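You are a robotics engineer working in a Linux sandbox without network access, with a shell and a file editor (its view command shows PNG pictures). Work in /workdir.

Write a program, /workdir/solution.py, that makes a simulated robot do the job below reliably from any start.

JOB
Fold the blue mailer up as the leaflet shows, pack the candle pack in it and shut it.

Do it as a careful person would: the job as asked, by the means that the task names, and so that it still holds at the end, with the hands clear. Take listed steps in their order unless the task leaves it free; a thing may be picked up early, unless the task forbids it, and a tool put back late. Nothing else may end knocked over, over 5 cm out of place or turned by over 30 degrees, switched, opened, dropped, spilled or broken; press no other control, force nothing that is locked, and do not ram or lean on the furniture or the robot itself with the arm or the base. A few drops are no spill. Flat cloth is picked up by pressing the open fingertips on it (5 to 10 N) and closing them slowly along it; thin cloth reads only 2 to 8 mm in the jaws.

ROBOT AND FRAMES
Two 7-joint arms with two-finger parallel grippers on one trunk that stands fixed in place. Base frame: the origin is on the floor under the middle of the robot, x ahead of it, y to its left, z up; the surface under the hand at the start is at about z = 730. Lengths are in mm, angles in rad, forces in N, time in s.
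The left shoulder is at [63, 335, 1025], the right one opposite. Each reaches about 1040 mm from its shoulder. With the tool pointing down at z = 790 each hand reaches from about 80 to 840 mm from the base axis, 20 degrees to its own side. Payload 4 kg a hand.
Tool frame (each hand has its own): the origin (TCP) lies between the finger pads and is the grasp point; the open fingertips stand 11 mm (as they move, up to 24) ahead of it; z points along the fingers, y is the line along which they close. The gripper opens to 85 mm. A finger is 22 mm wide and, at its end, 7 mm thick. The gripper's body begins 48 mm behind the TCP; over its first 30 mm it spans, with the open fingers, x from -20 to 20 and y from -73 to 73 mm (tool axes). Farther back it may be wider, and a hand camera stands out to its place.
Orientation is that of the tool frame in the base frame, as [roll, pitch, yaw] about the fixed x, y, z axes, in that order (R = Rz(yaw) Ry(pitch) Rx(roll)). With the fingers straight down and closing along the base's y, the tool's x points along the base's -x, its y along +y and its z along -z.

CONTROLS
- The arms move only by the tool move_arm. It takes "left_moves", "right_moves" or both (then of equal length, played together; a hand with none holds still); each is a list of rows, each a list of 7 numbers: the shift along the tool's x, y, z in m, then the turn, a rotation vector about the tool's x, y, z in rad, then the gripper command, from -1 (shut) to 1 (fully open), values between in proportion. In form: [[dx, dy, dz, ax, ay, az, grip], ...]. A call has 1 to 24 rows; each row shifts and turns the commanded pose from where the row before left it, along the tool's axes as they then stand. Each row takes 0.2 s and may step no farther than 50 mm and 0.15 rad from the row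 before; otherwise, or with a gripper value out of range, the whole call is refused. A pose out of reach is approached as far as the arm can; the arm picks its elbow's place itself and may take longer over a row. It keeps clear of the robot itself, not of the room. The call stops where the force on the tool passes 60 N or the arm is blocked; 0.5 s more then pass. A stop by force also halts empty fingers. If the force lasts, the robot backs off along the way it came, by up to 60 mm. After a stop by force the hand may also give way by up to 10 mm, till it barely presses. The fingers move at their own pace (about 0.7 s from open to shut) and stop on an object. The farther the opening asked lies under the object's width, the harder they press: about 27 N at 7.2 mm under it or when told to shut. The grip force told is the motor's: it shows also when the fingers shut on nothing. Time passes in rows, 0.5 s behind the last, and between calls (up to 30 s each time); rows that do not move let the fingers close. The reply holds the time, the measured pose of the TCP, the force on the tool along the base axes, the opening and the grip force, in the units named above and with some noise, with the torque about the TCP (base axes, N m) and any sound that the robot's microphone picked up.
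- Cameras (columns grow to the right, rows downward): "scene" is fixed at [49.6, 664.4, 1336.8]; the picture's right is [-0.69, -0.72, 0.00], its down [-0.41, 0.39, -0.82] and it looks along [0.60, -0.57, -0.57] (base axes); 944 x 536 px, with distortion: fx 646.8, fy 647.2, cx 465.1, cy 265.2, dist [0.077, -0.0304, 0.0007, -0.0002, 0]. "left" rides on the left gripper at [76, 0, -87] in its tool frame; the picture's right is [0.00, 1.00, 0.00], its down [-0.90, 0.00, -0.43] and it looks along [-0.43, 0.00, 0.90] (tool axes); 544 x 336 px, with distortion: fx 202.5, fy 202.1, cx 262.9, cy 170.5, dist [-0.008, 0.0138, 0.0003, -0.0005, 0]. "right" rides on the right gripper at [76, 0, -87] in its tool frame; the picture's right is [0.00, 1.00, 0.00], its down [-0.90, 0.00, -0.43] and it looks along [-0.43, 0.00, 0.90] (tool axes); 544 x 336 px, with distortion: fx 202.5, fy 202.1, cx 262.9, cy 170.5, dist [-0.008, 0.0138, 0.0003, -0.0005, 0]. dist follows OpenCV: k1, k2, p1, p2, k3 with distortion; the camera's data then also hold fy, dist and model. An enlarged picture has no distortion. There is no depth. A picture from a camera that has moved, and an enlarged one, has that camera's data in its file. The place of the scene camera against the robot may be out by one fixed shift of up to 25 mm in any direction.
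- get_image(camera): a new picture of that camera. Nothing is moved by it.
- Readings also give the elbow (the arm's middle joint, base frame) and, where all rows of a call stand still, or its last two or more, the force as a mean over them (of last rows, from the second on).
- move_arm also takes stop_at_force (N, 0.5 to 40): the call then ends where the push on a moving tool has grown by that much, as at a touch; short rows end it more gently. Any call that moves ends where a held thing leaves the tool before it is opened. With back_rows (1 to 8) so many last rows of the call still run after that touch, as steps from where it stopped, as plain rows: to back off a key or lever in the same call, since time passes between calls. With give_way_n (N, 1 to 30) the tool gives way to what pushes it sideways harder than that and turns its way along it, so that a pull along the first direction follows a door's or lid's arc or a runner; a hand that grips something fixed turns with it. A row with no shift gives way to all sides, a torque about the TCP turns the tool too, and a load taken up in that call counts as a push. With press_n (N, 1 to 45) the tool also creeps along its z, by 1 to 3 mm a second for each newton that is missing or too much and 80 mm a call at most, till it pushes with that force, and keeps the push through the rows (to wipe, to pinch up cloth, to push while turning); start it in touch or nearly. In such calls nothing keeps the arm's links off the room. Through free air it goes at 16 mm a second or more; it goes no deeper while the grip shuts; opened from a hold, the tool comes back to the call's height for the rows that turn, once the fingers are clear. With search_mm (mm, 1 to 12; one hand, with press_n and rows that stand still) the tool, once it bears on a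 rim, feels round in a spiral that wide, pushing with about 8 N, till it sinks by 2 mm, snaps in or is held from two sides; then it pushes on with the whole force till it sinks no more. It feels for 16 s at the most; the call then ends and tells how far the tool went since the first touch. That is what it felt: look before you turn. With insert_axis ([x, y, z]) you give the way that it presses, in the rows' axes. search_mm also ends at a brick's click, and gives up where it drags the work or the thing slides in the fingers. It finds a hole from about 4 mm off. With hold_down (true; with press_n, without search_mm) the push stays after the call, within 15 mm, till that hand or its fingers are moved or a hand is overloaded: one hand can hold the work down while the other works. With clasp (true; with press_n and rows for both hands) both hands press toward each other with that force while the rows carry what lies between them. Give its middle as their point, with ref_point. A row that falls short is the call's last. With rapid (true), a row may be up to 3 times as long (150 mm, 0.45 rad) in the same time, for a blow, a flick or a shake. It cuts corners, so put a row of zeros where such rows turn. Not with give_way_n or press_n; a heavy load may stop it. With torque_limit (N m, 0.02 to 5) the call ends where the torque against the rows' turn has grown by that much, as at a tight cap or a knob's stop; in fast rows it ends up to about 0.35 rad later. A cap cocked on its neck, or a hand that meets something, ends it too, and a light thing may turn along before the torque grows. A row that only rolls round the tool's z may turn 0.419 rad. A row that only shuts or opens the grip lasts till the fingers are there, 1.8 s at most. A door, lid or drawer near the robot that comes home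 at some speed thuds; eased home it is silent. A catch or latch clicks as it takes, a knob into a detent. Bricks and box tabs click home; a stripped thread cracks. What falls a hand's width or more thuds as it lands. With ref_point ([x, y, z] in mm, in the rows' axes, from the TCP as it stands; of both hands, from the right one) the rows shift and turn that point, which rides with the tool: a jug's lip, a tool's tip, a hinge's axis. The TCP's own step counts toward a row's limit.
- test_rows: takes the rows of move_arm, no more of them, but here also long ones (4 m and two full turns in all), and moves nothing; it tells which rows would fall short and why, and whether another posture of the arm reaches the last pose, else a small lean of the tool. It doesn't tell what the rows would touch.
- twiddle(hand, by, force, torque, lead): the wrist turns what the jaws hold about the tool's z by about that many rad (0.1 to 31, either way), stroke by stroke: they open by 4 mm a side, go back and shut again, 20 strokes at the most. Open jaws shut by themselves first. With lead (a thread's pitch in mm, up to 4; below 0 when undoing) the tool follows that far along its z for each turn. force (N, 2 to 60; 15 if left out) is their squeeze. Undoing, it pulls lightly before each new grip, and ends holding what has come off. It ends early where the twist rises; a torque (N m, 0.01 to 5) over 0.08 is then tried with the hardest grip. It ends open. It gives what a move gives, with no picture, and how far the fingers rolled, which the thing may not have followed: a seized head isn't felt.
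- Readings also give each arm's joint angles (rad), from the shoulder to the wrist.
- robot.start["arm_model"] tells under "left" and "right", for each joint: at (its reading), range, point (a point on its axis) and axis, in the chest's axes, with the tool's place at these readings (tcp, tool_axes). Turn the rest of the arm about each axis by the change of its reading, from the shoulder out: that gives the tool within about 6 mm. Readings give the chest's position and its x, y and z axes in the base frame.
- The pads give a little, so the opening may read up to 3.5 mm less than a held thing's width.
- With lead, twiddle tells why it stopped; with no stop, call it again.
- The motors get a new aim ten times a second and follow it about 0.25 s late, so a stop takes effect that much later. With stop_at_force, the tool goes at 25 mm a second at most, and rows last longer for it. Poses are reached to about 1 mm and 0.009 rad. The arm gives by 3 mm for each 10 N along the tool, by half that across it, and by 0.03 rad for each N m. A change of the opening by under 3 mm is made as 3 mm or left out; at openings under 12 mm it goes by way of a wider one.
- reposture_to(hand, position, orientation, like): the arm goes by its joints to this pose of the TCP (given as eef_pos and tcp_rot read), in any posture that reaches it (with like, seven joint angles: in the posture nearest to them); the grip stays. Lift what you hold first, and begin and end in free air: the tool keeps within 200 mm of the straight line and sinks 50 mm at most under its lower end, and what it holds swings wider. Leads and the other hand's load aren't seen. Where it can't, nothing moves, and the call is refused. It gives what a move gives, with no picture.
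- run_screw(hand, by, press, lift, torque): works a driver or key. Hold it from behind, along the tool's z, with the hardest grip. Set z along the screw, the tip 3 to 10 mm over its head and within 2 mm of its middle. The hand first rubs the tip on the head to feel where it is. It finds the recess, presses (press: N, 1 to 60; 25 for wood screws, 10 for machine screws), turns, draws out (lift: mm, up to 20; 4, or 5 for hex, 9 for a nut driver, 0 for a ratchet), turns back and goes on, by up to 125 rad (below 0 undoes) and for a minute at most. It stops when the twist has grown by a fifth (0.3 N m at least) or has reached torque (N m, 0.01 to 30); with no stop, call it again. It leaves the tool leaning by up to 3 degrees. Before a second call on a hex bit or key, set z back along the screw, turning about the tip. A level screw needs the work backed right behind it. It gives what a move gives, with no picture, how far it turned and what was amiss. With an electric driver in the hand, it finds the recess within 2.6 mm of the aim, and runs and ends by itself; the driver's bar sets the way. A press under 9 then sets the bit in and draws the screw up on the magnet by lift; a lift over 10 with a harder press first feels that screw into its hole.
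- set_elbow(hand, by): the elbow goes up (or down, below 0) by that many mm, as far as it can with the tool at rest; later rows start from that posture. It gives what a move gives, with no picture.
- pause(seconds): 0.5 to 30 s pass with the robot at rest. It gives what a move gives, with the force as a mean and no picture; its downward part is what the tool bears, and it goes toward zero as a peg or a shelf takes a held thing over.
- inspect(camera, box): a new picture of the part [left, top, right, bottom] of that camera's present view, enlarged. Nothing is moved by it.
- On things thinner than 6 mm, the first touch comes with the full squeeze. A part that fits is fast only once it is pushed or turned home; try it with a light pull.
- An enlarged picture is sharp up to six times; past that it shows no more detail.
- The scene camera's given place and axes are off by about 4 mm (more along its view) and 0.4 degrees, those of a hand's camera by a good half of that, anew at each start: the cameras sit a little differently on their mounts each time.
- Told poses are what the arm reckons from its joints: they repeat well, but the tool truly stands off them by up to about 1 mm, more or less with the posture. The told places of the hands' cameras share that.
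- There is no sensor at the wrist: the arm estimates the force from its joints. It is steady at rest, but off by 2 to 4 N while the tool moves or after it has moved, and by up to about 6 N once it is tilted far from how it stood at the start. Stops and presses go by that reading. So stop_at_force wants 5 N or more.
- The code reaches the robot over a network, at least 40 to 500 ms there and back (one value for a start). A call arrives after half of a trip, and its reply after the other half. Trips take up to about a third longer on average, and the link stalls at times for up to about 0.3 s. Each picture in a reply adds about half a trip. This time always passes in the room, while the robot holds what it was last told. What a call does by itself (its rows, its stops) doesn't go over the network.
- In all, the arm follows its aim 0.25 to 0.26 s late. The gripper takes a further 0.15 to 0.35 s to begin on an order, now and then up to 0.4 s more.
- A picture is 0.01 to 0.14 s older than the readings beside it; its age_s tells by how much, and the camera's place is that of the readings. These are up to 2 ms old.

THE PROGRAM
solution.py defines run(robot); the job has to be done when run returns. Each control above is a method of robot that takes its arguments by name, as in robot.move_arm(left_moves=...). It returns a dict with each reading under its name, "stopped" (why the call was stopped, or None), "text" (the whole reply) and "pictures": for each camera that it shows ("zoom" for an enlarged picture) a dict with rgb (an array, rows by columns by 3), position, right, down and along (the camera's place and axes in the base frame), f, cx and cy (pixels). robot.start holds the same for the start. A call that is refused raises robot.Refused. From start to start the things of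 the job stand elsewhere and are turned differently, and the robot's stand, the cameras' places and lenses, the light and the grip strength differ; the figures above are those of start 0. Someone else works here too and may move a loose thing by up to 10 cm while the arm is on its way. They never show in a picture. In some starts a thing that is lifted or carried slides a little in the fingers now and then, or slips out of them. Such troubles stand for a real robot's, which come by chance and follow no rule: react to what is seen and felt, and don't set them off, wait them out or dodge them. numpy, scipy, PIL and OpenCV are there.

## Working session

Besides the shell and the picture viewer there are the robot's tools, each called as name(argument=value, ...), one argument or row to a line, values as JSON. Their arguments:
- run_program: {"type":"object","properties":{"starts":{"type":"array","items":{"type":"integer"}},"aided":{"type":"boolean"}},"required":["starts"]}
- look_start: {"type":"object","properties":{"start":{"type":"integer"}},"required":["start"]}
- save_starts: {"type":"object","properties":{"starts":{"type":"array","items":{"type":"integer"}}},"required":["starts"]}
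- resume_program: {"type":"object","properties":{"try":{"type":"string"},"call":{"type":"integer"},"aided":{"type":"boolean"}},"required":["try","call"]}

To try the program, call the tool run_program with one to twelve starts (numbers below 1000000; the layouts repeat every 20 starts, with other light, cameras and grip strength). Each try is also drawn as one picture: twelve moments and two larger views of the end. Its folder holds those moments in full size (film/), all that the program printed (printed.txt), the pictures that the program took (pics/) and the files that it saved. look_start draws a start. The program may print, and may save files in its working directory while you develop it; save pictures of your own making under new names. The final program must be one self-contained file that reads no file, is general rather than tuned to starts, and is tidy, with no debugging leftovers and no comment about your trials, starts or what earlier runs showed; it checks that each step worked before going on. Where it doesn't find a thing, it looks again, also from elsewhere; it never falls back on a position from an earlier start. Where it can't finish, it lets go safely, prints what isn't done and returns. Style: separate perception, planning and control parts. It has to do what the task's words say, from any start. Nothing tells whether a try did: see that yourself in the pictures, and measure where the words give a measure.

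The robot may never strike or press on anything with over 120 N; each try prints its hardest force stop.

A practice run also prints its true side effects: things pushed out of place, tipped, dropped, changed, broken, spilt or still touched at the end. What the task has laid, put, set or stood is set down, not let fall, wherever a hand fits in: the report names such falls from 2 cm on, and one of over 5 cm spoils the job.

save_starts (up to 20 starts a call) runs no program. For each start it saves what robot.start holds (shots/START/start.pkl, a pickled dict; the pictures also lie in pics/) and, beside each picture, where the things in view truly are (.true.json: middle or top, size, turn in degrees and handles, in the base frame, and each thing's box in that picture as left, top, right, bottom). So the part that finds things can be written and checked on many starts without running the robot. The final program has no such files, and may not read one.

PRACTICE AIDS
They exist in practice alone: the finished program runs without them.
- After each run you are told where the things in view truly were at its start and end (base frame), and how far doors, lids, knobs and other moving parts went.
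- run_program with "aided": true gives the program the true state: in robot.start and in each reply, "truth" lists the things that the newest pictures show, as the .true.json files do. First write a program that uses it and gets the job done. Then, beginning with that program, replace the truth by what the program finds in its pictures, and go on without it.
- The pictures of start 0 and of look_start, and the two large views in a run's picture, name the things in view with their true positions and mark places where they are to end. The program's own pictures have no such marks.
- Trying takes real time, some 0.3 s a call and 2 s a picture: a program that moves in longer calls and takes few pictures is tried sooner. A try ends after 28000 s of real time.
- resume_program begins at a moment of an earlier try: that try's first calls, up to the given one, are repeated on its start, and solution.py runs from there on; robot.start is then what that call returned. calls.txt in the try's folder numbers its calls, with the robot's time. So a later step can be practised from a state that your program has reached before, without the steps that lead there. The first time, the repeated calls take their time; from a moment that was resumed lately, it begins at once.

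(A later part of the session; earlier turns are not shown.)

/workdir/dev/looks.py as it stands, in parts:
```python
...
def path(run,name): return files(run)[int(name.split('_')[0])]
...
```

View /workdir/runs/059_start162005/film.png

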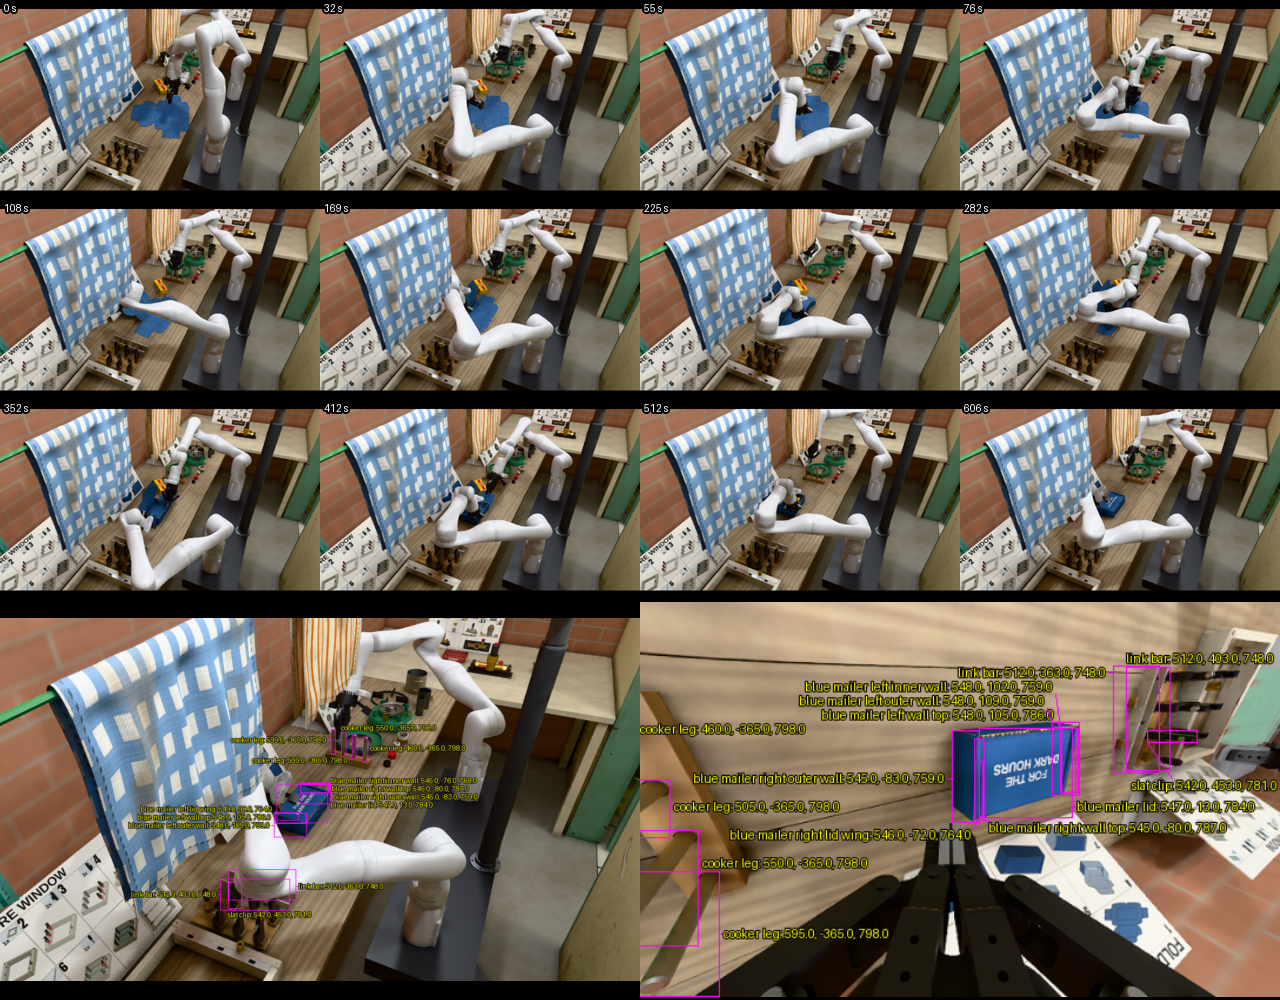

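```bash
cd /workdir && ls runs/059_start162005/pics | grep -v json | tail -24 | tr '\n' ' '; ls runs/059_start162005/pics | wc -l; tail -95 runs/059_start162005/calls.txt | tr '\n' ';' | cut -c1-2600
```

```text
269_right.png 272_right.png 276_left.png 277_right.png 279_left.png 280_right.png 281_right.png 287_left.png 288_right.png 289_right.png 292_left.png 293_right.png 295_left.png 296_right.png 301_left.png 302_right.png 315_left.png 316_right.png 318_left.png 319_right.png 332_left.png 333_right.png 348_left.png 349_right.png 180
216 430.4 s move_arm;217 432.3 s move_arm;218 433.9 s move_arm;219 436.3 s move_arm;220 437.4 s move_arm;221 438.9 s move_arm;222 440.9 s move_arm;223 442.9 s move_arm;224 444.7 s move_arm;225 447.4 s move_arm;226 448.3 s move_arm;227 448.5 s get_image;228 448.9 s get_image;229 452.8 s move_arm;230 453.7 s move_arm;231 457.8 s reposture_to;232 459.2 s set_elbow;233 459.4 s get_image;234 461.7 s move_arm;235 462.8 s move_arm;236 463.1 s get_image;237 465.9 s move_arm;238 467.2 s move_arm;239 470.2 s move_arm;240 470.4 s get_image;241 470.7 s get_image;242 474.4 s move_arm;243 474.7 s get_image;244 475.0 s get_image;245 475.5 s get_image;246 476.6 s move_arm;247 480.1 s move_arm;248 481.8 s move_arm;249 484.3 s move_arm;250 484.6 s get_image;251 484.9 s get_image;252 485.4 s get_image;253 487.5 s move_arm;254 488.4 s move_arm;255 488.6 s get_image;256 489.0 s get_image;257 490.9 s move_arm;258 491.1 s get_image;259 491.5 s get_image;260 492.9 s move_arm;261 494.6 s move_arm;262 496.3 s move_arm;263 497.5 s move_arm;264 497.7 s get_image;265 498.0 s get_image;266 499.2 s move_arm;267 501.6 s move_arm;268 503.7 s move_arm;269 506.9 s move_arm;270 509.5 s move_arm;271 512.2 s move_arm;272 515.8 s move_arm;273 516.7 s move_arm;274 517.9 s set_elbow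;275 518.8 s move_arm;276 520.1 s set_elbow;277 520.4 s get_image;278 520.7 s get_image;279 522.8 s move_arm;280 523.0 s get_image;281 523.4 s get_image;282 526.5 s move_arm;283 529.7 s move_arm;284 531.1 s set_elbow;285 532.8 s set_elbow;286 534.6 s move_arm;287 535.9 s move_arm;288 537.9 s move_arm;289 540.3 s move_arm;290 543.0 s move_arm;291 547.2 s move_arm;292 549.4 s move_arm;293 549.7 s get_image;294 550.0 s get_image;295 552.6 s move_arm;296 554.8 s set_elbow;297 558.2 s move_arm;298 561.5 s move_arm;299 564.1 s move_arm;300 566.9 s move_arm;301 568.6 s move_arm;302 572.1 s move_arm;303 573.8 s move_arm;304 582.5 s pause;305 585.9 s move_arm;306 600.6 s reposture_to;307 601.7 s move_arm;308 602.0 s get_image;309 602.3 s get_image;310 606.1 s move_arm;
```

```bash
cd /workdir && cat > /tmp/s1.py <<'E'
import glob,cv2,numpy as np,os
tiles=[]
for d in sorted(glob.glob('runs/059_start*')):
    P=sorted(p for p in glob.glob(d+'/pics/*.png'))
    num=lambda p:int(os.path.basename(p)[:3])
    # the last right picture that directly follows another right picture = the check of the pack in the box
    pack=[b for a,b in zip(P,P[1:]) if 'right' in a and 'right' in b and num(b)==num(a)+1][-1]
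    last=[p for p in P if 'left' in p][-1]
    t=np.hstack([cv2.resize(cv2.imread(p),(326,202),interpolation=cv2.INTER_AREA) for p in (pack,last)])
    cv2.putText(t,d[14:],(4,16),0,.55,(0,255,255),2);tiles.append(t)
cv2.imwrite('/tmp/sheet059.jpg',np.vstack([np.hstack(tiles[i:i+2]) for i in range(0,12,2)]))
E
python3 /tmp/s1.py
```

```text
(no output)
```

View /tmp/sheet059.jpg

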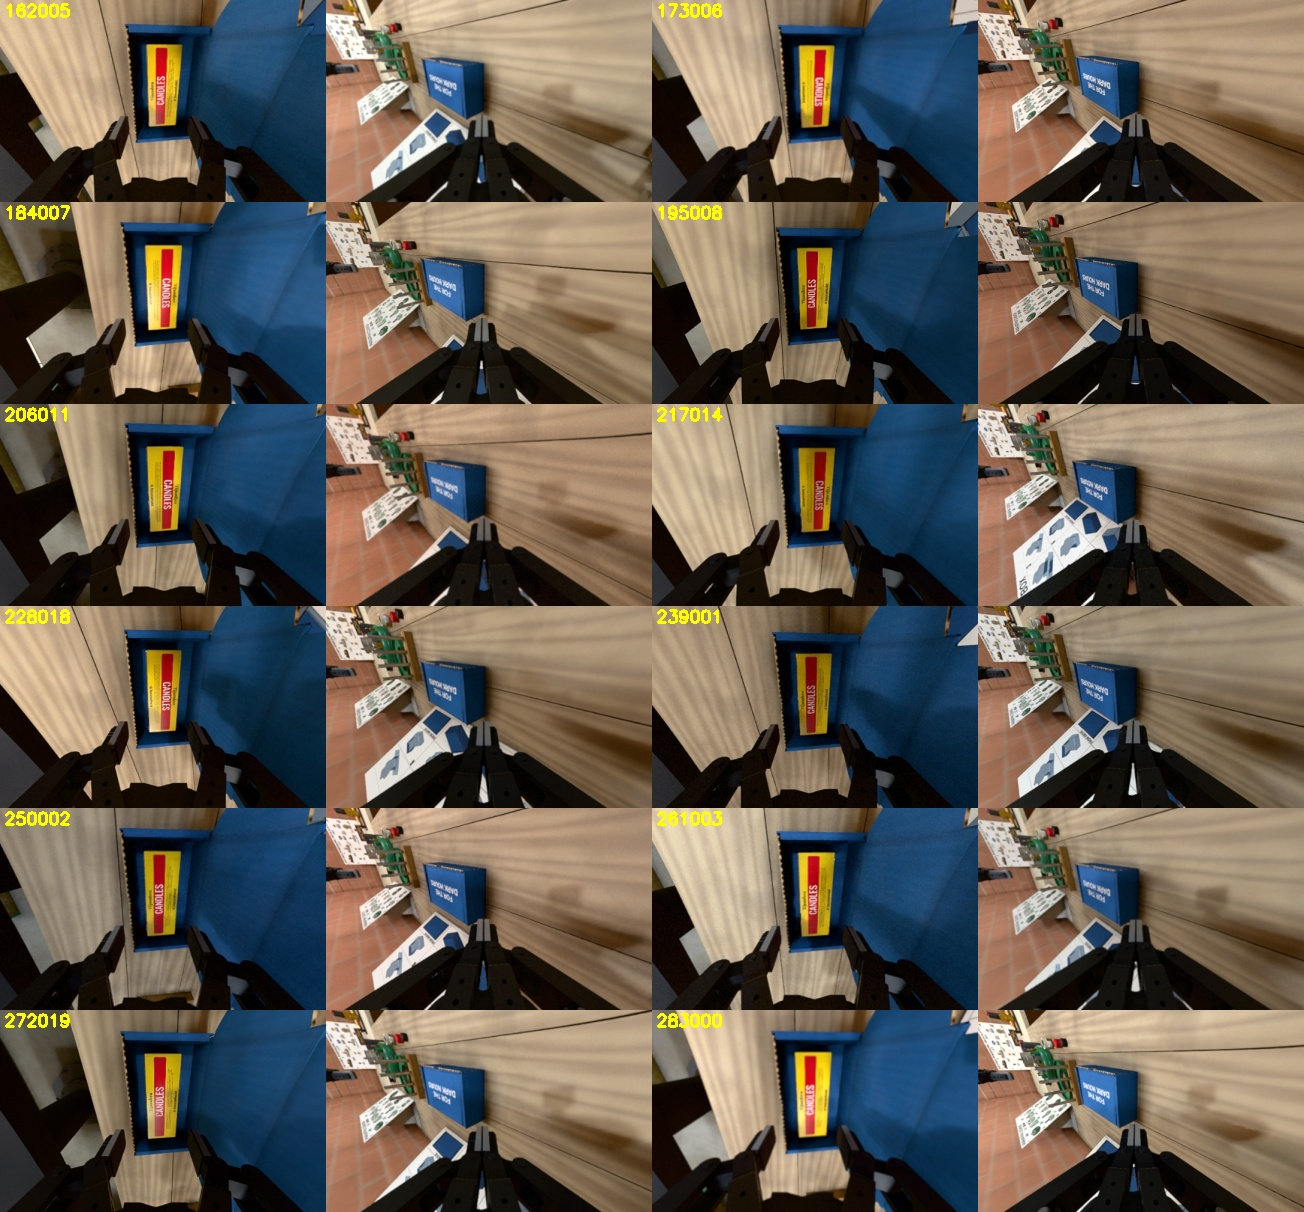

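run_program(
  starts=[294004,305009,316010,327012,338013,349015,360016,371017],
)

```text
start 294004: the program ran to its end; ended at 600 s after 300 calls; force stops 0; side effects: none; picture: runs/060_start294004/film.png
truly, at the start (base frame, mm): blue mailer middle [478.0, 100.0, 731.0], turned -66.0 degrees; candle pack middle [644.0, -190.0, 748.0], turned -6.0 degrees; blue mailer inside top [482.0, 102.0, 733.0], turned -66.0 degrees; cooker leg middle [510.0, -315.0, 798.0], turned -90.0 degrees; cooker leg middle [555.0, -315.0, 798.0], turned -90.0 degrees; cooker leg middle [600.0, -315.0, 798.0], turned -90.0 degrees; cooker leg middle [645.0, -315.0, 798.0], turned -90.0 degrees; wick knob middle [427.0, -355.0, 739.0], turned 90.0 degrees; blue mailer left front ear middle [355.0, 173.0, 731.0], turned to -0.0 degrees (shut 90.0, open 0.0); blue mailer right inner wall middle [554.0, -69.0, 731.0], turned to 0.0 degrees (shut 90.0, open 0.0); filler cap middle [427.0, -420.0, 741.0], turned 90.0 degrees; blue mailer front wall middle [402.0, 66.0, 731.0], turned to 0.0 degrees (shut 90.0, open 0.0); blue mailer left outer wall middle [428.0, 213.0, 731.0], turned to -0.0 degrees (shut 90.0, open 0.0); blue mailer right front ear middle [451.0, -41.0, 731.0], turned to -0.0 degrees (shut 90.0, open 0.0); blue mailer right wall top middle [541.0, -41.0, 731.0], turned to 0.0 degrees (shut 90.0, open 0.0); blue mailer left wall top middle [416.0, 241.0, 731.0], turned to 0.0 degrees (shut 90.0, open 0.0)
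truly, at the end (base frame, mm): blue mailer middle [551.0, 11.0, 731.0], turned -91.0 degrees; cooker leg middle [510.0, -315.0, 798.0], turned -90.0 degrees; cooker leg middle [555.0, -315.0, 798.0], turned -90.0 degrees; cooker leg middle [600.0, -315.0, 798.0], turned -90.0 degrees; blue mailer right wall top middle [549.0, -82.0, 787.0], turned to 87.3 degrees (shut 90.0, open 0.0); blue mailer left wall top middle [553.0, 103.0, 787.0], turned to 89.8 degrees (shut 90.0, open 0.0); cooker leg middle [645.0, -315.0, 798.0], turned -90.0 degrees; blue mailer right outer wall middle [549.0, -85.0, 759.0], turned to 89.5 degrees (shut 90.0, open 0.0); blue mailer left outer wall middle [553.0, 107.0, 759.0], turned to 89.5 degrees (shut 90.0, open 0.0); blue mailer right lid wing middle [550.0, -74.0, 764.0], turned to 88.8 degrees (shut 90.0, open 0.0); blue mailer left lid wing middle [553.0, 96.0, 764.0], turned to 88.8 degrees (shut 90.0, open 0.0); blue mailer right inner wall middle [549.0, -78.0, 760.0], turned to 92.0 degrees (shut 90.0, open 0.0); blue mailer left inner wall middle [553.0, 100.0, 760.0], turned to 89.5 degrees (shut 90.0, open 0.0); wick knob middle [427.0, -355.0, 739.0], turned 90.0 degrees; link bar middle [562.0, 413.0, 748.0], turned -90.0 degrees; blue mailer lid middle [552.0, 11.0, 784.0], turned to 91.1 degrees (shut 90.0, open 0.0)
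truly, parts that move: blue mailer left front ear turns from 90 (shut) to 0 (open) degrees: -0 at the start, -28.3 to 169.4 on the way, 89.5 at the end; blue mailer right inner wall turns from 90 (shut) to 0 (open) degrees: 0 at the start, 0 to 108.6 on the way, 92 at the end; blue mailer front wall turns from 90 (shut) to 0 (open) degrees: 0 at the start, 0 to 147 on the way, 89.2 at the end; blue mailer left outer wall turns from 90 (shut) to 0 (open) degrees: -0 at the start, -0 to 90.1 on the way, 89.5 at the end; blue mailer right front ear turns from 90 (shut) to 0 (open) degrees: -0 at the start, -28.3 to 166.8 on the way, 89.5 at the end; blue mailer right wall top turns from 90 (shut) to 0 (open) degrees: 0 at the start, 0 to 99.1 on the way, 87.3 at the end; blue mailer left wall top turns from 90 (shut) to 0 (open) degrees: 0 at the start, 0 to 98.4 on the way, 89.8 at the end; blue mailer left inner wall turns from 90 (shut) to 0 (open) degrees: 0 at the start, 0 to 109.1 on the way, 89.5 at the end
The mailer is folded, packed and shut.

start 305009: the program ran to its end; ended at 546 s after 304 calls; force stops 0; side effects: none; picture: runs/060_start305009/film.png
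truly, at the start (base frame, mm): blue mailer middle [481.0, 173.0, 731.0], turned -90.0 degrees; candle pack middle [617.0, -75.0, 748.0], turned -94.0 degrees; blue mailer inside top [485.0, 173.0, 733.0], turned -90.0 degrees; cooker leg middle [555.0, -215.0, 798.0], turned -90.0 degrees; cooker leg middle [510.0, -215.0, 798.0], turned -90.0 degrees; cooker leg middle [600.0, -215.0, 798.0], turned -90.0 degrees; cooker leg middle [645.0, -215.0, 798.0], turned -90.0 degrees; blue mailer right inner wall middle [481.0, -12.0, 731.0], turned to 0.0 degrees (shut 90.0, open 0.0); blue mailer right wall top middle [481.0, 18.0, 731.0], turned to 0.0 degrees (shut 90.0, open 0.0); blue mailer right back ear middle [564.0, 55.0, 731.0], turned to 0.0 degrees (shut 90.0, open 0.0); blue mailer right outer wall middle [481.0, 49.0, 731.0], turned to -0.0 degrees (shut 90.0, open 0.0); blue mailer left outer wall middle [481.0, 296.0, 731.0], turned to -0.0 degrees (shut 90.0, open 0.0); blue mailer left wall top middle [481.0, 327.0, 731.0], turned to 0.0 degrees (shut 90.0, open 0.0); blue mailer left front ear middle [398.0, 290.0, 731.0], turned to -0.0 degrees (shut 90.0, open 0.0); blue mailer left inner wall middle [481.0, 357.0, 731.0], turned to 0.0 degrees (shut 90.0, open 0.0); blue mailer left back ear middle [563.0, 290.0, 731.0], turned to 0.0 degrees (shut 90.0, open 0.0)
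truly, at the end (base frame, mm): cooker leg middle [555.0, -215.0, 798.0], turned -90.0 degrees; cooker leg middle [510.0, -215.0, 798.0], turned -90.0 degrees; cooker leg middle [600.0, -215.0, 798.0], turned -90.0 degrees; cooker leg middle [645.0, -215.0, 798.0], turned -90.0 degrees; blue mailer right wall top middle [568.0, -9.0, 787.0], turned to 82.4 degrees (shut 90.0, open 0.0); blue mailer left wall top middle [572.0, 176.0, 786.0], turned to 91.8 degrees (shut 90.0, open 0.0); blue mailer right outer wall middle [568.0, -13.0, 759.0], turned to 89.5 degrees (shut 90.0, open 0.0); blue mailer left outer wall middle [572.0, 179.0, 759.0], turned to 89.5 degrees (shut 90.0, open 0.0); blue mailer right lid wing middle [568.0, -2.0, 764.0], turned to 88.9 degrees (shut 90.0, open 0.0); blue mailer right inner wall middle [568.0, -6.0, 760.0], turned to 96.8 degrees (shut 90.0, open 0.0); blue mailer left lid wing middle [572.0, 168.0, 764.0], turned to 88.8 degrees (shut 90.0, open 0.0); blue mailer left inner wall middle [572.0, 172.0, 759.0], turned to 87.4 degrees (shut 90.0, open 0.0); wick knob middle [427.0, -255.0, 739.0], turned 90.0 degrees; blue mailer lid middle [570.0, 83.0, 784.0], turned to 91.2 degrees (shut 90.0, open 0.0); link bar middle [562.0, 513.0, 748.0], turned -90.0 degrees; blue mailer front wall middle [513.0, 84.0, 759.0], turned to 89.2 degrees (shut 90.0, open 0.0)
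truly, parts that move: blue mailer right inner wall turns from 90 (shut) to 0 (open) degrees: 0 at the start, 0 to 109.6 on the way, 96.8 at the end; blue mailer right wall top turns from 90 (shut) to 0 (open) degrees: 0 at the start, 0 to 99 on the way, 82.4 at the end; blue mailer right back ear turns from 90 (shut) to 0 (open) degrees: 0 at the start, -14.8 to 161.6 on the way, 89.5 at the end; blue mailer right outer wall turns from 90 (shut) to 0 (open) degrees: -0 at the start, -0 to 90.2 on the way, 89.5 at the end; blue mailer left outer wall turns from 90 (shut) to 0 (open) degrees: -0 at the start, -0 to 90 on the way, 89.5 at the end; blue mailer left wall top turns from 90 (shut) to 0 (open) degrees: 0 at the start, 0 to 98.3 on the way, 91.8 at the end; blue mailer left front ear turns from 90 (shut) to 0 (open) degrees: -0 at the start, -38.9 to 169.5 on the way, 89.5 at the end; blue mailer left inner wall turns from 90 (shut) to 0 (open) degrees: 0 at the start, 0 to 109.6 on the way, 87.4 at the end
The mailer is folded, packed and shut.

start 316010: the program ran to its end; ended at 533 s after 301 calls; force stops 0; side effects: none; picture: runs/060_start316010/film.png
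truly, at the start (base frame, mm): blue mailer middle [415.0, 37.0, 731.0], turned -75.0 degrees; candle pack middle [632.0, -229.0, 748.0], turned -41.0 degrees; blue mailer inside top [419.0, 38.0, 733.0], turned -75.0 degrees; cooker leg middle [510.0, -365.0, 798.0], turned -90.0 degrees; cooker leg middle [555.0, -365.0, 798.0], turned -90.0 degrees; cooker leg middle [600.0, -365.0, 798.0], turned -90.0 degrees; cooker leg middle [645.0, -365.0, 798.0], turned -90.0 degrees; blue mailer left outer wall middle [383.0, 156.0, 731.0], turned to -0.0 degrees (shut 90.0, open 0.0); blue mailer left front ear middle [305.0, 129.0, 731.0], turned to -0.0 degrees (shut 90.0, open 0.0); blue mailer left wall top middle [375.0, 186.0, 731.0], turned to 0.0 degrees (shut 90.0, open 0.0); wick knob middle [427.0, -405.0, 739.0], turned 90.0 degrees; blue mailer right inner wall middle [463.0, -141.0, 731.0], turned to 0.0 degrees (shut 90.0, open 0.0); blue mailer left inner wall middle [367.0, 216.0, 731.0], turned to 0.0 degrees (shut 90.0, open 0.0); blue mailer right wall top middle [455.0, -112.0, 731.0], turned to 0.0 degrees (shut 90.0, open 0.0); blue mailer left back ear middle [465.0, 172.0, 731.0], turned to 0.0 degrees (shut 90.0, open 0.0); blue mailer front wall middle [334.0, 15.0, 731.0], turned to 0.0 degrees (shut 90.0, open 0.0)
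truly, at the end (base frame, mm): blue mailer right wall top middle [548.0, -81.0, 787.0], turned to 84.8 degrees (shut 90.0, open 0.0); blue mailer left wall top middle [552.0, 105.0, 787.0], turned to 89.8 degrees (shut 90.0, open 0.0); cooker leg middle [510.0, -365.0, 798.0], turned -90.0 degrees; cooker leg middle [555.0, -365.0, 798.0], turned -90.0 degrees; blue mailer right outer wall middle [548.0, -84.0, 759.0], turned to 89.5 degrees (shut 90.0, open 0.0); blue mailer left outer wall middle [552.0, 108.0, 759.0], turned to 89.5 degrees (shut 90.0, open 0.0); blue mailer left lid wing middle [552.0, 97.0, 764.0], turned to 88.8 degrees (shut 90.0, open 0.0); blue mailer right lid wing middle [548.0, -73.0, 764.0], turned to 88.8 degrees (shut 90.0, open 0.0); cooker leg middle [600.0, -365.0, 798.0], turned -90.0 degrees; blue mailer right inner wall middle [548.0, -77.0, 760.0], turned to 94.4 degrees (shut 90.0, open 0.0); blue mailer left inner wall middle [552.0, 101.0, 760.0], turned to 89.5 degrees (shut 90.0, open 0.0); link bar middle [562.0, 363.0, 748.0], turned -90.0 degrees; cooker leg middle [645.0, -365.0, 798.0], turned -90.0 degrees; link bar middle [562.0, 403.0, 748.0], turned -90.0 degrees; slat clip middle [532.0, 453.0, 781.0], turned -90.0 degrees; blue mailer lid middle [551.0, 12.0, 784.0], turned to 91.3 degrees (shut 90.0, open 0.0)
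truly, parts that move: blue mailer left outer wall turns from 90 (shut) to 0 (open) degrees: -0 at the start, -0 to 90.3 on the way, 89.5 at the end; blue mailer left front ear turns from 90 (shut) to 0 (open) degrees: -0 at the start, -45.2 to 167.5 on the way, 89.5 at the end; blue mailer left wall top turns from 90 (shut) to 0 (open) degrees: 0 at the start, 0 to 98.9 on the way, 89.8 at the end; blue mailer right inner wall turns from 90 (shut) to 0 (open) degrees: 0 at the start, 0 to 110.3 on the way, 94.4 at the end; blue mailer left inner wall turns from 90 (shut) to 0 (open) degrees: 0 at the start, 0 to 108.6 on the way, 89.5 at the end; blue mailer right wall top turns from 90 (shut) to 0 (open) degrees: 0 at the start, 0 to 98.9 on the way, 84.8 at the end; blue mailer left back ear turns from 90 (shut) to 0 (open) degrees: 0 at the start, -29.6 to 161.8 on the way, 89.5 at the end; blue mailer front wall turns from 90 (shut) to 0 (open) degrees: 0 at the start, 0 to 150.9 on the way, 89.3 at the end
The mailer is folded, packed and shut.

start 327012: the program ran to its end; ended at 571 s after 301 calls; force stops 0; side effects: none; picture: runs/060_start327012/film.png
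truly, at the start (base frame, mm): blue mailer middle [456.0, 127.0, 731.0], turned -124.0 degrees; candle pack middle [452.0, -130.0, 748.0], turned 8.0 degrees; blue mailer inside top [459.0, 125.0, 733.0], turned -124.0 degrees; cooker leg middle [510.0, -215.0, 798.0], turned -90.0 degrees; cooker leg middle [555.0, -215.0, 798.0], turned -90.0 degrees; cooker leg middle [600.0, -215.0, 798.0], turned -90.0 degrees; cooker leg middle [645.0, -215.0, 798.0], turned -90.0 degrees; blue mailer left front ear middle [453.0, 271.0, 731.0], turned to -0.0 degrees (shut 90.0, open 0.0); blue mailer left outer wall middle [525.0, 230.0, 731.0], turned to -0.0 degrees (shut 90.0, open 0.0); blue mailer right lid wing middle [537.0, -53.0, 731.0], turned to 0.0 degrees (shut 90.0, open 0.0); blue mailer left wall top middle [542.0, 256.0, 731.0], turned to 0.0 degrees (shut 90.0, open 0.0); blue mailer left inner wall middle [559.0, 281.0, 731.0], turned to 0.0 degrees (shut 90.0, open 0.0); blue mailer right back ear middle [460.0, -16.0, 731.0], turned to 0.0 degrees (shut 90.0, open 0.0); blue mailer front wall middle [387.0, 174.0, 731.0], turned to 0.0 degrees (shut 90.0, open 0.0); blue mailer left back ear middle [590.0, 179.0, 731.0], turned to 0.0 degrees (shut 90.0, open 0.0); wick knob middle [427.0, -255.0, 739.0], turned 90.0 degrees
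truly, at the end (base frame, mm): cooker leg middle [510.0, -215.0, 798.0], turned -90.0 degrees; cooker leg middle [555.0, -215.0, 798.0], turned -90.0 degrees; cooker leg middle [600.0, -215.0, 798.0], turned -90.0 degrees; cooker leg middle [645.0, -215.0, 798.0], turned -90.0 degrees; blue mailer left wall top middle [558.0, 131.0, 786.0], turned to 93.3 degrees (shut 90.0, open 0.0); blue mailer right wall top middle [555.0, -55.0, 787.0], turned to 90.4 degrees (shut 90.0, open 0.0); blue mailer left outer wall middle [558.0, 134.0, 759.0], turned to 89.5 degrees (shut 90.0, open 0.0); blue mailer right outer wall middle [555.0, -58.0, 759.0], turned to 89.5 degrees (shut 90.0, open 0.0); blue mailer left lid wing middle [558.0, 123.0, 764.0], turned to 88.8 degrees (shut 90.0, open 0.0); blue mailer right lid wing middle [556.0, -47.0, 764.0], turned to 88.8 degrees (shut 90.0, open 0.0); blue mailer left inner wall middle [558.0, 127.0, 759.0], turned to 86.0 degrees (shut 90.0, open 0.0); blue mailer right inner wall middle [555.0, -51.0, 759.0], turned to 88.8 degrees (shut 90.0, open 0.0); wick knob middle [427.0, -255.0, 739.0], turned 90.0 degrees; filler cap middle [427.0, -320.0, 741.0], turned 90.0 degrees; blue mailer lid middle [557.0, 38.0, 784.0], turned to 91.4 degrees (shut 90.0, open 0.0); cooker top middle [587.0, -367.0, 744.0], turned -90.0 degrees
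truly, parts that move: blue mailer left front ear turns from 90 (shut) to 0 (open) degrees: -0 at the start, -41.4 to 168.4 on the way, 89.5 at the end; blue mailer left outer wall turns from 90 (shut) to 0 (open) degrees: -0 at the start, -0 to 90.6 on the way, 89.5 at the end; blue mailer right lid wing turns from 90 (shut) to 0 (open) degrees: 0 at the start, -0.5 to 96.2 on the way, 88.8 at the end; blue mailer left wall top turns from 90 (shut) to 0 (open) degrees: 0 at the start, 0 to 98.2 on the way, 93.3 at the end; blue mailer left inner wall turns from 90 (shut) to 0 (open) degrees: 0 at the start, 0 to 109.7 on the way, 86 at the end; blue mailer right back ear turns from 90 (shut) to 0 (open) degrees: 0 at the start, -13.5 to 159 on the way, 89.5 at the end; blue mailer front wall turns from 90 (shut) to 0 (open) degrees: 0 at the start, 0 to 150 on the way, 89.3 at the end; blue mailer left back ear turns from 90 (shut) to 0 (open) degrees: 0 at the start, -30.4 to 160.8 on the way, 89.5 at the end
The mailer is folded, packed and shut.

start 338013: the program ran to its end; ended at 616 s after 309 calls; force stops 0; side effects: none; picture: runs/060_start338013/film.png
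truly, at the start (base frame, mm): blue mailer middle [381.0, 143.0, 731.0], turned -96.0 degrees; candle pack middle [489.0, -170.0, 748.0], turned 20.0 degrees; blue mailer inside top [385.0, 143.0, 733.0], turned -96.0 degrees; cooker leg middle [505.0, -265.0, 798.0], turned -90.0 degrees; cooker leg middle [550.0, -265.0, 798.0], turned -90.0 degrees; cooker leg middle [460.0, -265.0, 798.0], turned -90.0 degrees; cooker leg middle [595.0, -265.0, 798.0], turned -90.0 degrees; blue mailer right lid wing middle [536.0, 20.0, 731.0], turned to 0.0 degrees (shut 90.0, open 0.0); blue mailer right back ear middle [450.0, 17.0, 731.0], turned to 0.0 degrees (shut 90.0, open 0.0); wick knob middle [377.0, -305.0, 739.0], turned 90.0 degrees; blue mailer right inner wall middle [360.0, -40.0, 731.0], turned to 0.0 degrees (shut 90.0, open 0.0); blue mailer front wall middle [298.0, 153.0, 731.0], turned to 0.0 degrees (shut 90.0, open 0.0); blue mailer right wall top middle [363.0, -10.0, 731.0], turned to 0.0 degrees (shut 90.0, open 0.0); blue mailer left front ear middle [312.0, 269.0, 731.0], turned to -0.0 degrees (shut 90.0, open 0.0); blue mailer left outer wall middle [395.0, 266.0, 731.0], turned to -0.0 degrees (shut 90.0, open 0.0); blue mailer right outer wall middle [367.0, 21.0, 731.0], turned to -0.0 degrees (shut 90.0, open 0.0)
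truly, at the end (base frame, mm): cooker leg middle [550.0, -265.0, 798.0], turned -90.0 degrees; cooker leg middle [505.0, -265.0, 798.0], turned -90.0 degrees; cooker leg middle [595.0, -265.0, 798.0], turned -90.0 degrees; cooker leg middle [460.0, -265.0, 798.0], turned -90.0 degrees; blue mailer left wall top middle [562.0, 144.0, 786.0], turned to 92.0 degrees (shut 90.0, open 0.0); blue mailer right wall top middle [558.0, -41.0, 786.0], turned to 93.4 degrees (shut 90.0, open 0.0); blue mailer right outer wall middle [558.0, -45.0, 759.0], turned to 89.5 degrees (shut 90.0, open 0.0); blue mailer left outer wall middle [562.0, 147.0, 759.0], turned to 89.5 degrees (shut 90.0, open 0.0); blue mailer left lid wing middle [562.0, 136.0, 764.0], turned to 88.8 degrees (shut 90.0, open 0.0); blue mailer right lid wing middle [558.0, -33.0, 764.0], turned to 88.8 degrees (shut 90.0, open 0.0); blue mailer left inner wall middle [562.0, 140.0, 759.0], turned to 87.2 degrees (shut 90.0, open 0.0); blue mailer right inner wall middle [558.0, -37.0, 759.0], turned to 85.9 degrees (shut 90.0, open 0.0); link bar middle [512.0, 463.0, 748.0], turned -90.0 degrees; blue mailer lid middle [561.0, 51.0, 784.0], turned to 91.0 degrees (shut 90.0, open 0.0); wick knob middle [377.0, -305.0, 739.0], turned 90.0 degrees; blue mailer front wall middle [503.0, 53.0, 759.0], turned to 89.1 degrees (shut 90.0, open 0.0)
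truly, parts that move: blue mailer right lid wing turns from 90 (shut) to 0 (open) degrees: 0 at the start, -0.2 to 95.2 on the way, 88.8 at the end; blue mailer right back ear turns from 90 (shut) to 0 (open) degrees: 0 at the start, -13.6 to 160.6 on the way, 89.5 at the end; blue mailer right inner wall turns from 90 (shut) to 0 (open) degrees: 0 at the start, 0 to 109.3 on the way, 85.9 at the end; blue mailer front wall turns from 90 (shut) to 0 (open) degrees: 0 at the start, 0 to 149.8 on the way, 89.1 at the end; blue mailer right wall top turns from 90 (shut) to 0 (open) degrees: 0 at the start, 0 to 98.8 on the way, 93.4 at the end; blue mailer left front ear turns from 90 (shut) to 0 (open) degrees: -0 at the start, -41 to 168.8 on the way, 89.5 at the end; blue mailer left outer wall turns from 90 (shut) to 0 (open) degrees: -0 at the start, -0 to 90.6 on the way, 89.5 at the end; blue mailer right outer wall turns from 90 (shut) to 0 (open) degrees: -0 at the start, -0 to 90.1 on the way, 89.5 at the end
The mailer is folded, packed and shut.

start 349015: the program ran to its end; ended at 650 s after 303 calls; force stops 0; side effects: none; picture: runs/060_start349015/film.png
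truly, at the start (base frame, mm): blue mailer middle [474.0, 123.0, 731.0], turned -74.0 degrees; candle pack middle [671.0, -127.0, 748.0], turned 112.0 degrees; blue mailer inside top [478.0, 125.0, 733.0], turned -74.0 degrees; blue mailer left front ear middle [361.0, 213.0, 731.0], turned to -0.0 degrees (shut 90.0, open 0.0); blue mailer left outer wall middle [439.0, 242.0, 731.0], turned to -0.0 degrees (shut 90.0, open 0.0); blue mailer left wall top middle [430.0, 272.0, 731.0], turned to 0.0 degrees (shut 90.0, open 0.0); blue mailer left inner wall middle [422.0, 301.0, 731.0], turned to 0.0 degrees (shut 90.0, open 0.0); blue mailer left back ear middle [520.0, 259.0, 731.0], turned to 0.0 degrees (shut 90.0, open 0.0); blue mailer front wall middle [393.0, 100.0, 731.0], turned to 0.0 degrees (shut 90.0, open 0.0); blue mailer back wall middle [554.0, 147.0, 731.0], turned to -0.0 degrees (shut 90.0, open 0.0); blue mailer left lid wing middle [605.0, 271.0, 731.0], turned to 0.0 degrees (shut 90.0, open 0.0); cooker leg middle [560.0, -265.0, 798.0], turned -90.0 degrees; blue mailer lid middle [633.0, 170.0, 731.0], turned to -0.0 degrees (shut 90.0, open 0.0); blue mailer right front ear middle [427.0, -12.0, 731.0], turned to -0.0 degrees (shut 90.0, open 0.0); blue mailer right inner wall middle [526.0, -54.0, 731.0], turned to 0.0 degrees (shut 90.0, open 0.0); blue mailer right outer wall middle [508.0, 5.0, 731.0], turned to -0.0 degrees (shut 90.0, open 0.0)
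truly, at the end (base frame, mm): cooker leg middle [560.0, -265.0, 798.0], turned -90.0 degrees; cooker leg middle [605.0, -265.0, 798.0], turned -90.0 degrees; blue mailer right wall top middle [556.0, -57.0, 786.0], turned to 91.0 degrees (shut 90.0, open 0.0); blue mailer left wall top middle [561.0, 129.0, 787.0], turned to 88.5 degrees (shut 90.0, open 0.0); cooker leg middle [650.0, -265.0, 798.0], turned -90.0 degrees; blue mailer right outer wall middle [555.0, -60.0, 759.0], turned to 89.5 degrees (shut 90.0, open 0.0); blue mailer left outer wall middle [561.0, 132.0, 759.0], turned to 89.5 degrees (shut 90.0, open 0.0); blue mailer right lid wing middle [556.0, -49.0, 764.0], turned to 88.8 degrees (shut 90.0, open 0.0); blue mailer left lid wing middle [561.0, 121.0, 764.0], turned to 88.8 degrees (shut 90.0, open 0.0); blue mailer right inner wall middle [556.0, -53.0, 759.0], turned to 88.3 degrees (shut 90.0, open 0.0); blue mailer left inner wall middle [560.0, 125.0, 760.0], turned to 90.8 degrees (shut 90.0, open 0.0); cooker leg middle [695.0, -265.0, 798.0], turned -90.0 degrees; wick knob middle [477.0, -305.0, 739.0], turned 90.0 degrees; blue mailer lid middle [559.0, 36.0, 784.0], turned to 91.3 degrees (shut 90.0, open 0.0); filler cap middle [477.0, -370.0, 741.0], turned 90.0 degrees; blue mailer front wall middle [501.0, 38.0, 759.0], turned to 89.3 degrees (shut 90.0, open 0.0)
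truly, parts that move: blue mailer left front ear turns from 90 (shut) to 0 (open) degrees: -0 at the start, -46.1 to 169.4 on the way, 89.5 at the end; blue mailer left outer wall turns from 90 (shut) to 0 (open) degrees: -0 at the start, -0 to 90.4 on the way, 89.5 at the end; blue mailer left wall top turns from 90 (shut) to 0 (open) degrees: 0 at the start, 0 to 98.9 on the way, 88.5 at the end; blue mailer left inner wall turns from 90 (shut) to 0 (open) degrees: 0 at the start, 0 to 109.2 on the way, 90.8 at the end; blue mailer left back ear turns from 90 (shut) to 0 (open) degrees: 0 at the start, -30.2 to 160.7 on the way, 89.5 at the end; blue mailer front wall turns from 90 (shut) to 0 (open) degrees: 0 at the start, 0 to 151.2 on the way, 89.3 at the end; blue mailer back wall turns from 90 (shut) to 0 (open) degrees: -0 at the start, -0 to 148 on the way, 91.1 at the end; blue mailer left lid wing turns from 90 (shut) to 0 (open) degrees: 0 at the start, -8.7 to 95.9 on the way, 88.8 at the end
The mailer is folded, packed and shut.

start 360016: the program ran to its end; ended at 581 s after 305 calls; force stops 0; side effects: none; picture: runs/060_start360016/film.png
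truly, at the start (base frame, mm): blue mailer middle [391.0, 165.0, 731.0], turned -96.0 degrees; candle pack middle [570.0, -129.0, 748.0], turned 64.0 degrees; blue mailer inside top [395.0, 164.0, 733.0], turned -96.0 degrees; cooker leg middle [505.0, -265.0, 798.0], turned -90.0 degrees; cooker leg middle [550.0, -265.0, 798.0], turned -90.0 degrees; cooker leg middle [460.0, -265.0, 798.0], turned -90.0 degrees; cooker leg middle [595.0, -265.0, 798.0], turned -90.0 degrees; blue mailer front wall middle [308.0, 174.0, 731.0], turned to 0.0 degrees (shut 90.0, open 0.0); blue mailer left front ear middle [322.0, 290.0, 731.0], turned to -0.0 degrees (shut 90.0, open 0.0); blue mailer right lid wing middle [546.0, 42.0, 731.0], turned to 0.0 degrees (shut 90.0, open 0.0); blue mailer left outer wall middle [405.0, 287.0, 731.0], turned to -0.0 degrees (shut 90.0, open 0.0); blue mailer right back ear middle [460.0, 39.0, 731.0], turned to 0.0 degrees (shut 90.0, open 0.0); blue mailer right inner wall middle [371.0, -19.0, 731.0], turned to 0.0 degrees (shut 90.0, open 0.0); wick knob middle [377.0, -305.0, 739.0], turned 90.0 degrees; blue mailer left wall top middle [408.0, 318.0, 731.0], turned to 0.0 degrees (shut 90.0, open 0.0); blue mailer right front ear middle [296.0, 57.0, 731.0], turned to -0.0 degrees (shut 90.0, open 0.0)
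truly, at the end (base frame, mm): cooker leg middle [550.0, -265.0, 798.0], turned -90.0 degrees; cooker leg middle [505.0, -265.0, 798.0], turned -90.0 degrees; cooker leg middle [595.0, -265.0, 798.0], turned -90.0 degrees; cooker leg middle [460.0, -265.0, 798.0], turned -90.0 degrees; blue mailer left wall top middle [574.0, 169.0, 787.0], turned to 88.5 degrees (shut 90.0, open 0.0); blue mailer right wall top middle [570.0, -16.0, 787.0], turned to 86.1 degrees (shut 90.0, open 0.0); blue mailer left outer wall middle [574.0, 172.0, 759.0], turned to 89.5 degrees (shut 90.0, open 0.0); blue mailer right outer wall middle [570.0, -20.0, 759.0], turned to 89.5 degrees (shut 90.0, open 0.0); blue mailer left lid wing middle [574.0, 161.0, 764.0], turned to 88.8 degrees (shut 90.0, open 0.0); blue mailer right lid wing middle [570.0, -9.0, 764.0], turned to 88.8 degrees (shut 90.0, open 0.0); blue mailer left inner wall middle [574.0, 165.0, 760.0], turned to 90.7 degrees (shut 90.0, open 0.0); blue mailer right inner wall middle [570.0, -13.0, 760.0], turned to 93.1 degrees (shut 90.0, open 0.0); link bar middle [512.0, 463.0, 748.0], turned -90.0 degrees; blue mailer lid middle [572.0, 76.0, 784.0], turned to 91.1 degrees (shut 90.0, open 0.0); link bar middle [512.0, 503.0, 748.0], turned -90.0 degrees; blue mailer front wall middle [515.0, 78.0, 759.0], turned to 89.1 degrees (shut 90.0, open 0.0)
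truly, parts that move: blue mailer front wall turns from 90 (shut) to 0 (open) degrees: 0 at the start, 0 to 151.3 on the way, 89.1 at the end; blue mailer left front ear turns from 90 (shut) to 0 (open) degrees: -0 at the start, -46.5 to 167 on the way, 89.5 at the end; blue mailer right lid wing turns from 90 (shut) to 0 (open) degrees: 0 at the start, -0.2 to 95.6 on the way, 88.8 at the end; blue mailer left outer wall turns from 90 (shut) to 0 (open) degrees: -0 at the start, -0 to 90.6 on the way, 89.5 at the end; blue mailer right back ear turns from 90 (shut) to 0 (open) degrees: 0 at the start, -14.7 to 160.3 on the way, 89.5 at the end; blue mailer right inner wall turns from 90 (shut) to 0 (open) degrees: 0 at the start, 0 to 108.7 on the way, 93.1 at the end; blue mailer left wall top turns from 90 (shut) to 0 (open) degrees: 0 at the start, 0 to 99 on the way, 88.5 at the end; blue mailer right front ear turns from 90 (shut) to 0 (open) degrees: -0 at the start, -46.5 to 170.7 on the way, 89.5 at the end
The mailer is folded, packed and shut.

start 371017: the program ran to its end; ended at 533 s after 301 calls; force stops 0; side effects: none; picture: runs/060_start371017/film.png
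truly, at the start (base frame, mm): blue mailer middle [427.0, 119.0, 731.0], turned -90.0 degrees; candle pack middle [581.0, -192.0, 748.0], turned 155.0 degrees; blue mailer inside top [431.0, 119.0, 733.0], turned -90.0 degrees; cooker leg middle [505.0, -315.0, 798.0], turned -90.0 degrees; cooker leg middle [550.0, -315.0, 798.0], turned -90.0 degrees; cooker leg middle [460.0, -315.0, 798.0], turned -90.0 degrees; cooker leg middle [595.0, -315.0, 798.0], turned -90.0 degrees; blue mailer front wall middle [343.0, 120.0, 731.0], turned to 0.0 degrees (shut 90.0, open 0.0); blue mailer left front ear middle [345.0, 237.0, 731.0], turned to -0.0 degrees (shut 90.0, open 0.0); blue mailer left outer wall middle [427.0, 243.0, 731.0], turned to -0.0 degrees (shut 90.0, open 0.0); blue mailer right inner wall middle [425.0, -66.0, 731.0], turned to 0.0 degrees (shut 90.0, open 0.0); blue mailer left wall top middle [428.0, 273.0, 731.0], turned to 0.0 degrees (shut 90.0, open 0.0); blue mailer right wall top middle [426.0, -35.0, 731.0], turned to 0.0 degrees (shut 90.0, open 0.0); blue mailer right back ear middle [509.0, 1.0, 731.0], turned to 0.0 degrees (shut 90.0, open 0.0); blue mailer right front ear middle [343.0, 2.0, 731.0], turned to -0.0 degrees (shut 90.0, open 0.0); blue mailer left inner wall middle [428.0, 304.0, 731.0], turned to 0.0 degrees (shut 90.0, open 0.0)
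truly, at the end (base frame, mm): cooker leg middle [505.0, -315.0, 798.0], turned -90.0 degrees; cooker leg middle [550.0, -315.0, 798.0], turned -90.0 degrees; cooker leg middle [460.0, -315.0, 798.0], turned -90.0 degrees; cooker leg middle [595.0, -315.0, 798.0], turned -90.0 degrees; blue mailer right wall top middle [553.0, -63.0, 787.0], turned to 85.3 degrees (shut 90.0, open 0.0); blue mailer left wall top middle [557.0, 123.0, 786.0], turned to 91.5 degrees (shut 90.0, open 0.0); blue mailer right outer wall middle [553.0, -66.0, 759.0], turned to 89.5 degrees (shut 90.0, open 0.0); blue mailer left outer wall middle [557.0, 126.0, 759.0], turned to 89.5 degrees (shut 90.0, open 0.0); blue mailer right lid wing middle [554.0, -55.0, 764.0], turned to 88.8 degrees (shut 90.0, open 0.0); blue mailer right inner wall middle [553.0, -59.0, 760.0], turned to 93.9 degrees (shut 90.0, open 0.0); blue mailer left lid wing middle [557.0, 115.0, 764.0], turned to 88.8 degrees (shut 90.0, open 0.0); blue mailer left inner wall middle [557.0, 119.0, 759.0], turned to 87.8 degrees (shut 90.0, open 0.0); link bar middle [512.0, 413.0, 748.0], turned -90.0 degrees; blue mailer lid middle [555.0, 30.0, 784.0], turned to 91.2 degrees (shut 90.0, open 0.0); link bar middle [512.0, 453.0, 748.0], turned -90.0 degrees; blue mailer front wall middle [498.0, 31.0, 759.0], turned to 89.2 degrees (shut 90.0, open 0.0)
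truly, parts that move: blue mailer front wall turns from 90 (shut) to 0 (open) degrees: 0 at the start, 0 to 149.9 on the way, 89.2 at the end; blue mailer left front ear turns from 90 (shut) to 0 (open) degrees: -0 at the start, -41.2 to 169.5 on the way, 89.5 at the end; blue mailer left outer wall turns from 90 (shut) to 0 (open) degrees: -0 at the start, -0 to 90.3 on the way, 89.5 at the end; blue mailer right inner wall turns from 90 (shut) to 0 (open) degrees: 0 at the start, 0 to 108.7 on the way, 93.9 at the end; blue mailer left wall top turns from 90 (shut) to 0 (open) degrees: 0 at the start, 0 to 98.5 on the way, 91.5 at the end; blue mailer right wall top turns from 90 (shut) to 0 (open) degrees: 0 at the start, 0 to 98.9 on the way, 85.3 at the end; blue mailer right back ear turns from 90 (shut) to 0 (open) degrees: 0 at the start, -14.6 to 160.5 on the way, 89.5 at the end; blue mailer right front ear turns from 90 (shut) to 0 (open) degrees: -0 at the start, -41.2 to 169.4 on the way, 89.5 at the end
The mailer is folded, packed and shut.
```

```bash
cd /workdir; sed -i 's/059_start/060_start/; s/range(0,12,2)/range(0,8,2)/; s/sheet059/sheet060/' /tmp/s1.py && python3 /tmp/s1.py; cat runs/060_start*/printed.txt | sort | uniq -c; cmp solution.py runs/060_start371017/solution.py && cmp solution.py runs/059_start162005/solution.py && echo "same file"; grep -nE "open\(|pickle|truth|imwrite|imread|^import|^from" solution.py; grep -n "#" solution.py | cut -c1-130
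```

```text
      8 The mailer is folded, packed and shut.
same file
6:import re
7:from collections import namedtuple
8:from contextlib import suppress
9:from functools import partial
11:import cv2
12:import numpy as np
13:from scipy.spatial.transform import Rotation
15:# ================================================================ geometry
81:# A hand in the base frame: the point between its fingertips, its turn (see tool_axes) and its opening.
83:# A hand in a thing's frame: its camera faces `azimuth` and its wrist leans by `lean` toward `toward`
84:# (0 outward, 90 along Y, 180 inward, 270 against Y).
109:# A part of the blank: the part it hangs on, a point of its hinge, the way it reaches from there, its flat outline.
160:# ================================================================ perception: a model of panels fitted to pictures
162:# A state holds x, y, yaw and height of a thing, its folds, and the errors of the two cameras' mounts.
481:# ================================================================ planning: places on the table
529:# ================================================================ planning: hand poses
763:# ================================================================ control: the arms
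904:# ================================================================ control: the job
949:    # ---------------------------------------------------------------- moving and looking
1096:    # ---------------------------------------------------------------- the steps
```

View /tmp/sheet060.jpg

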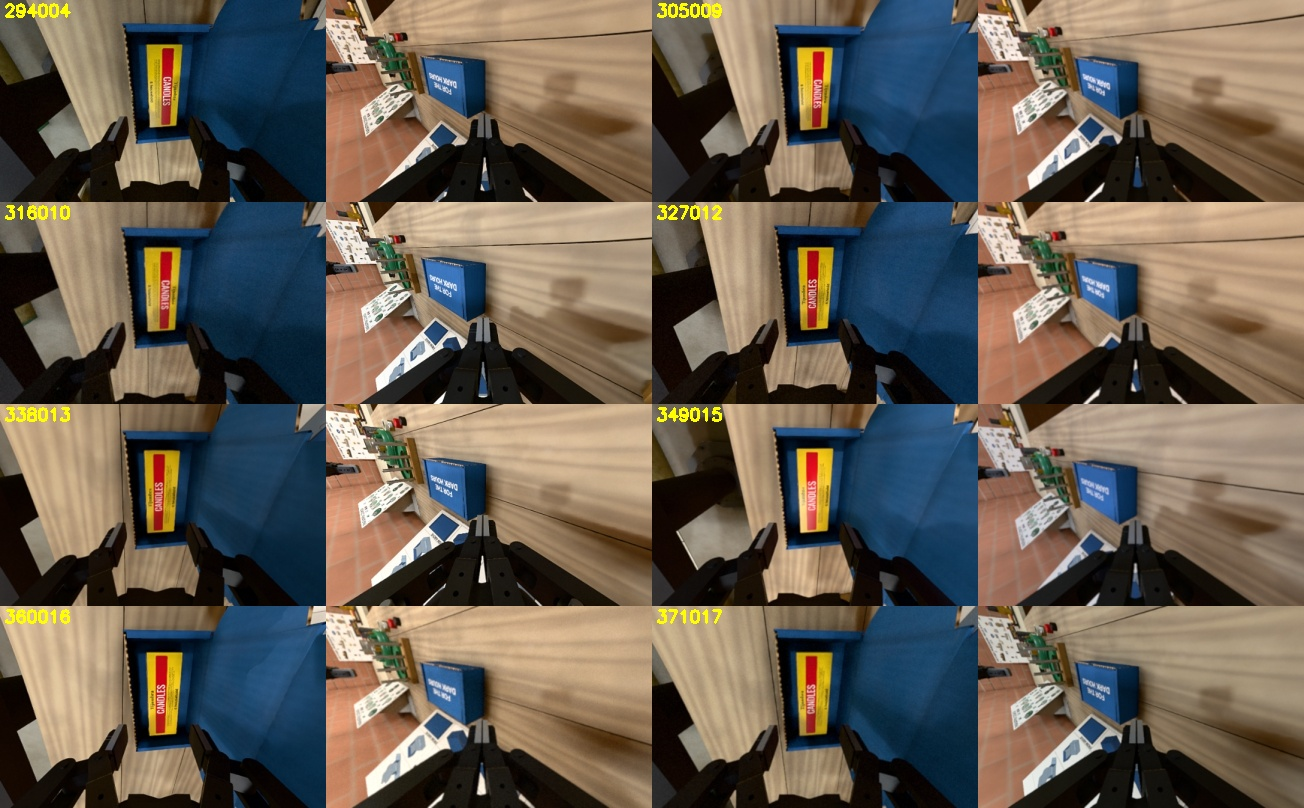

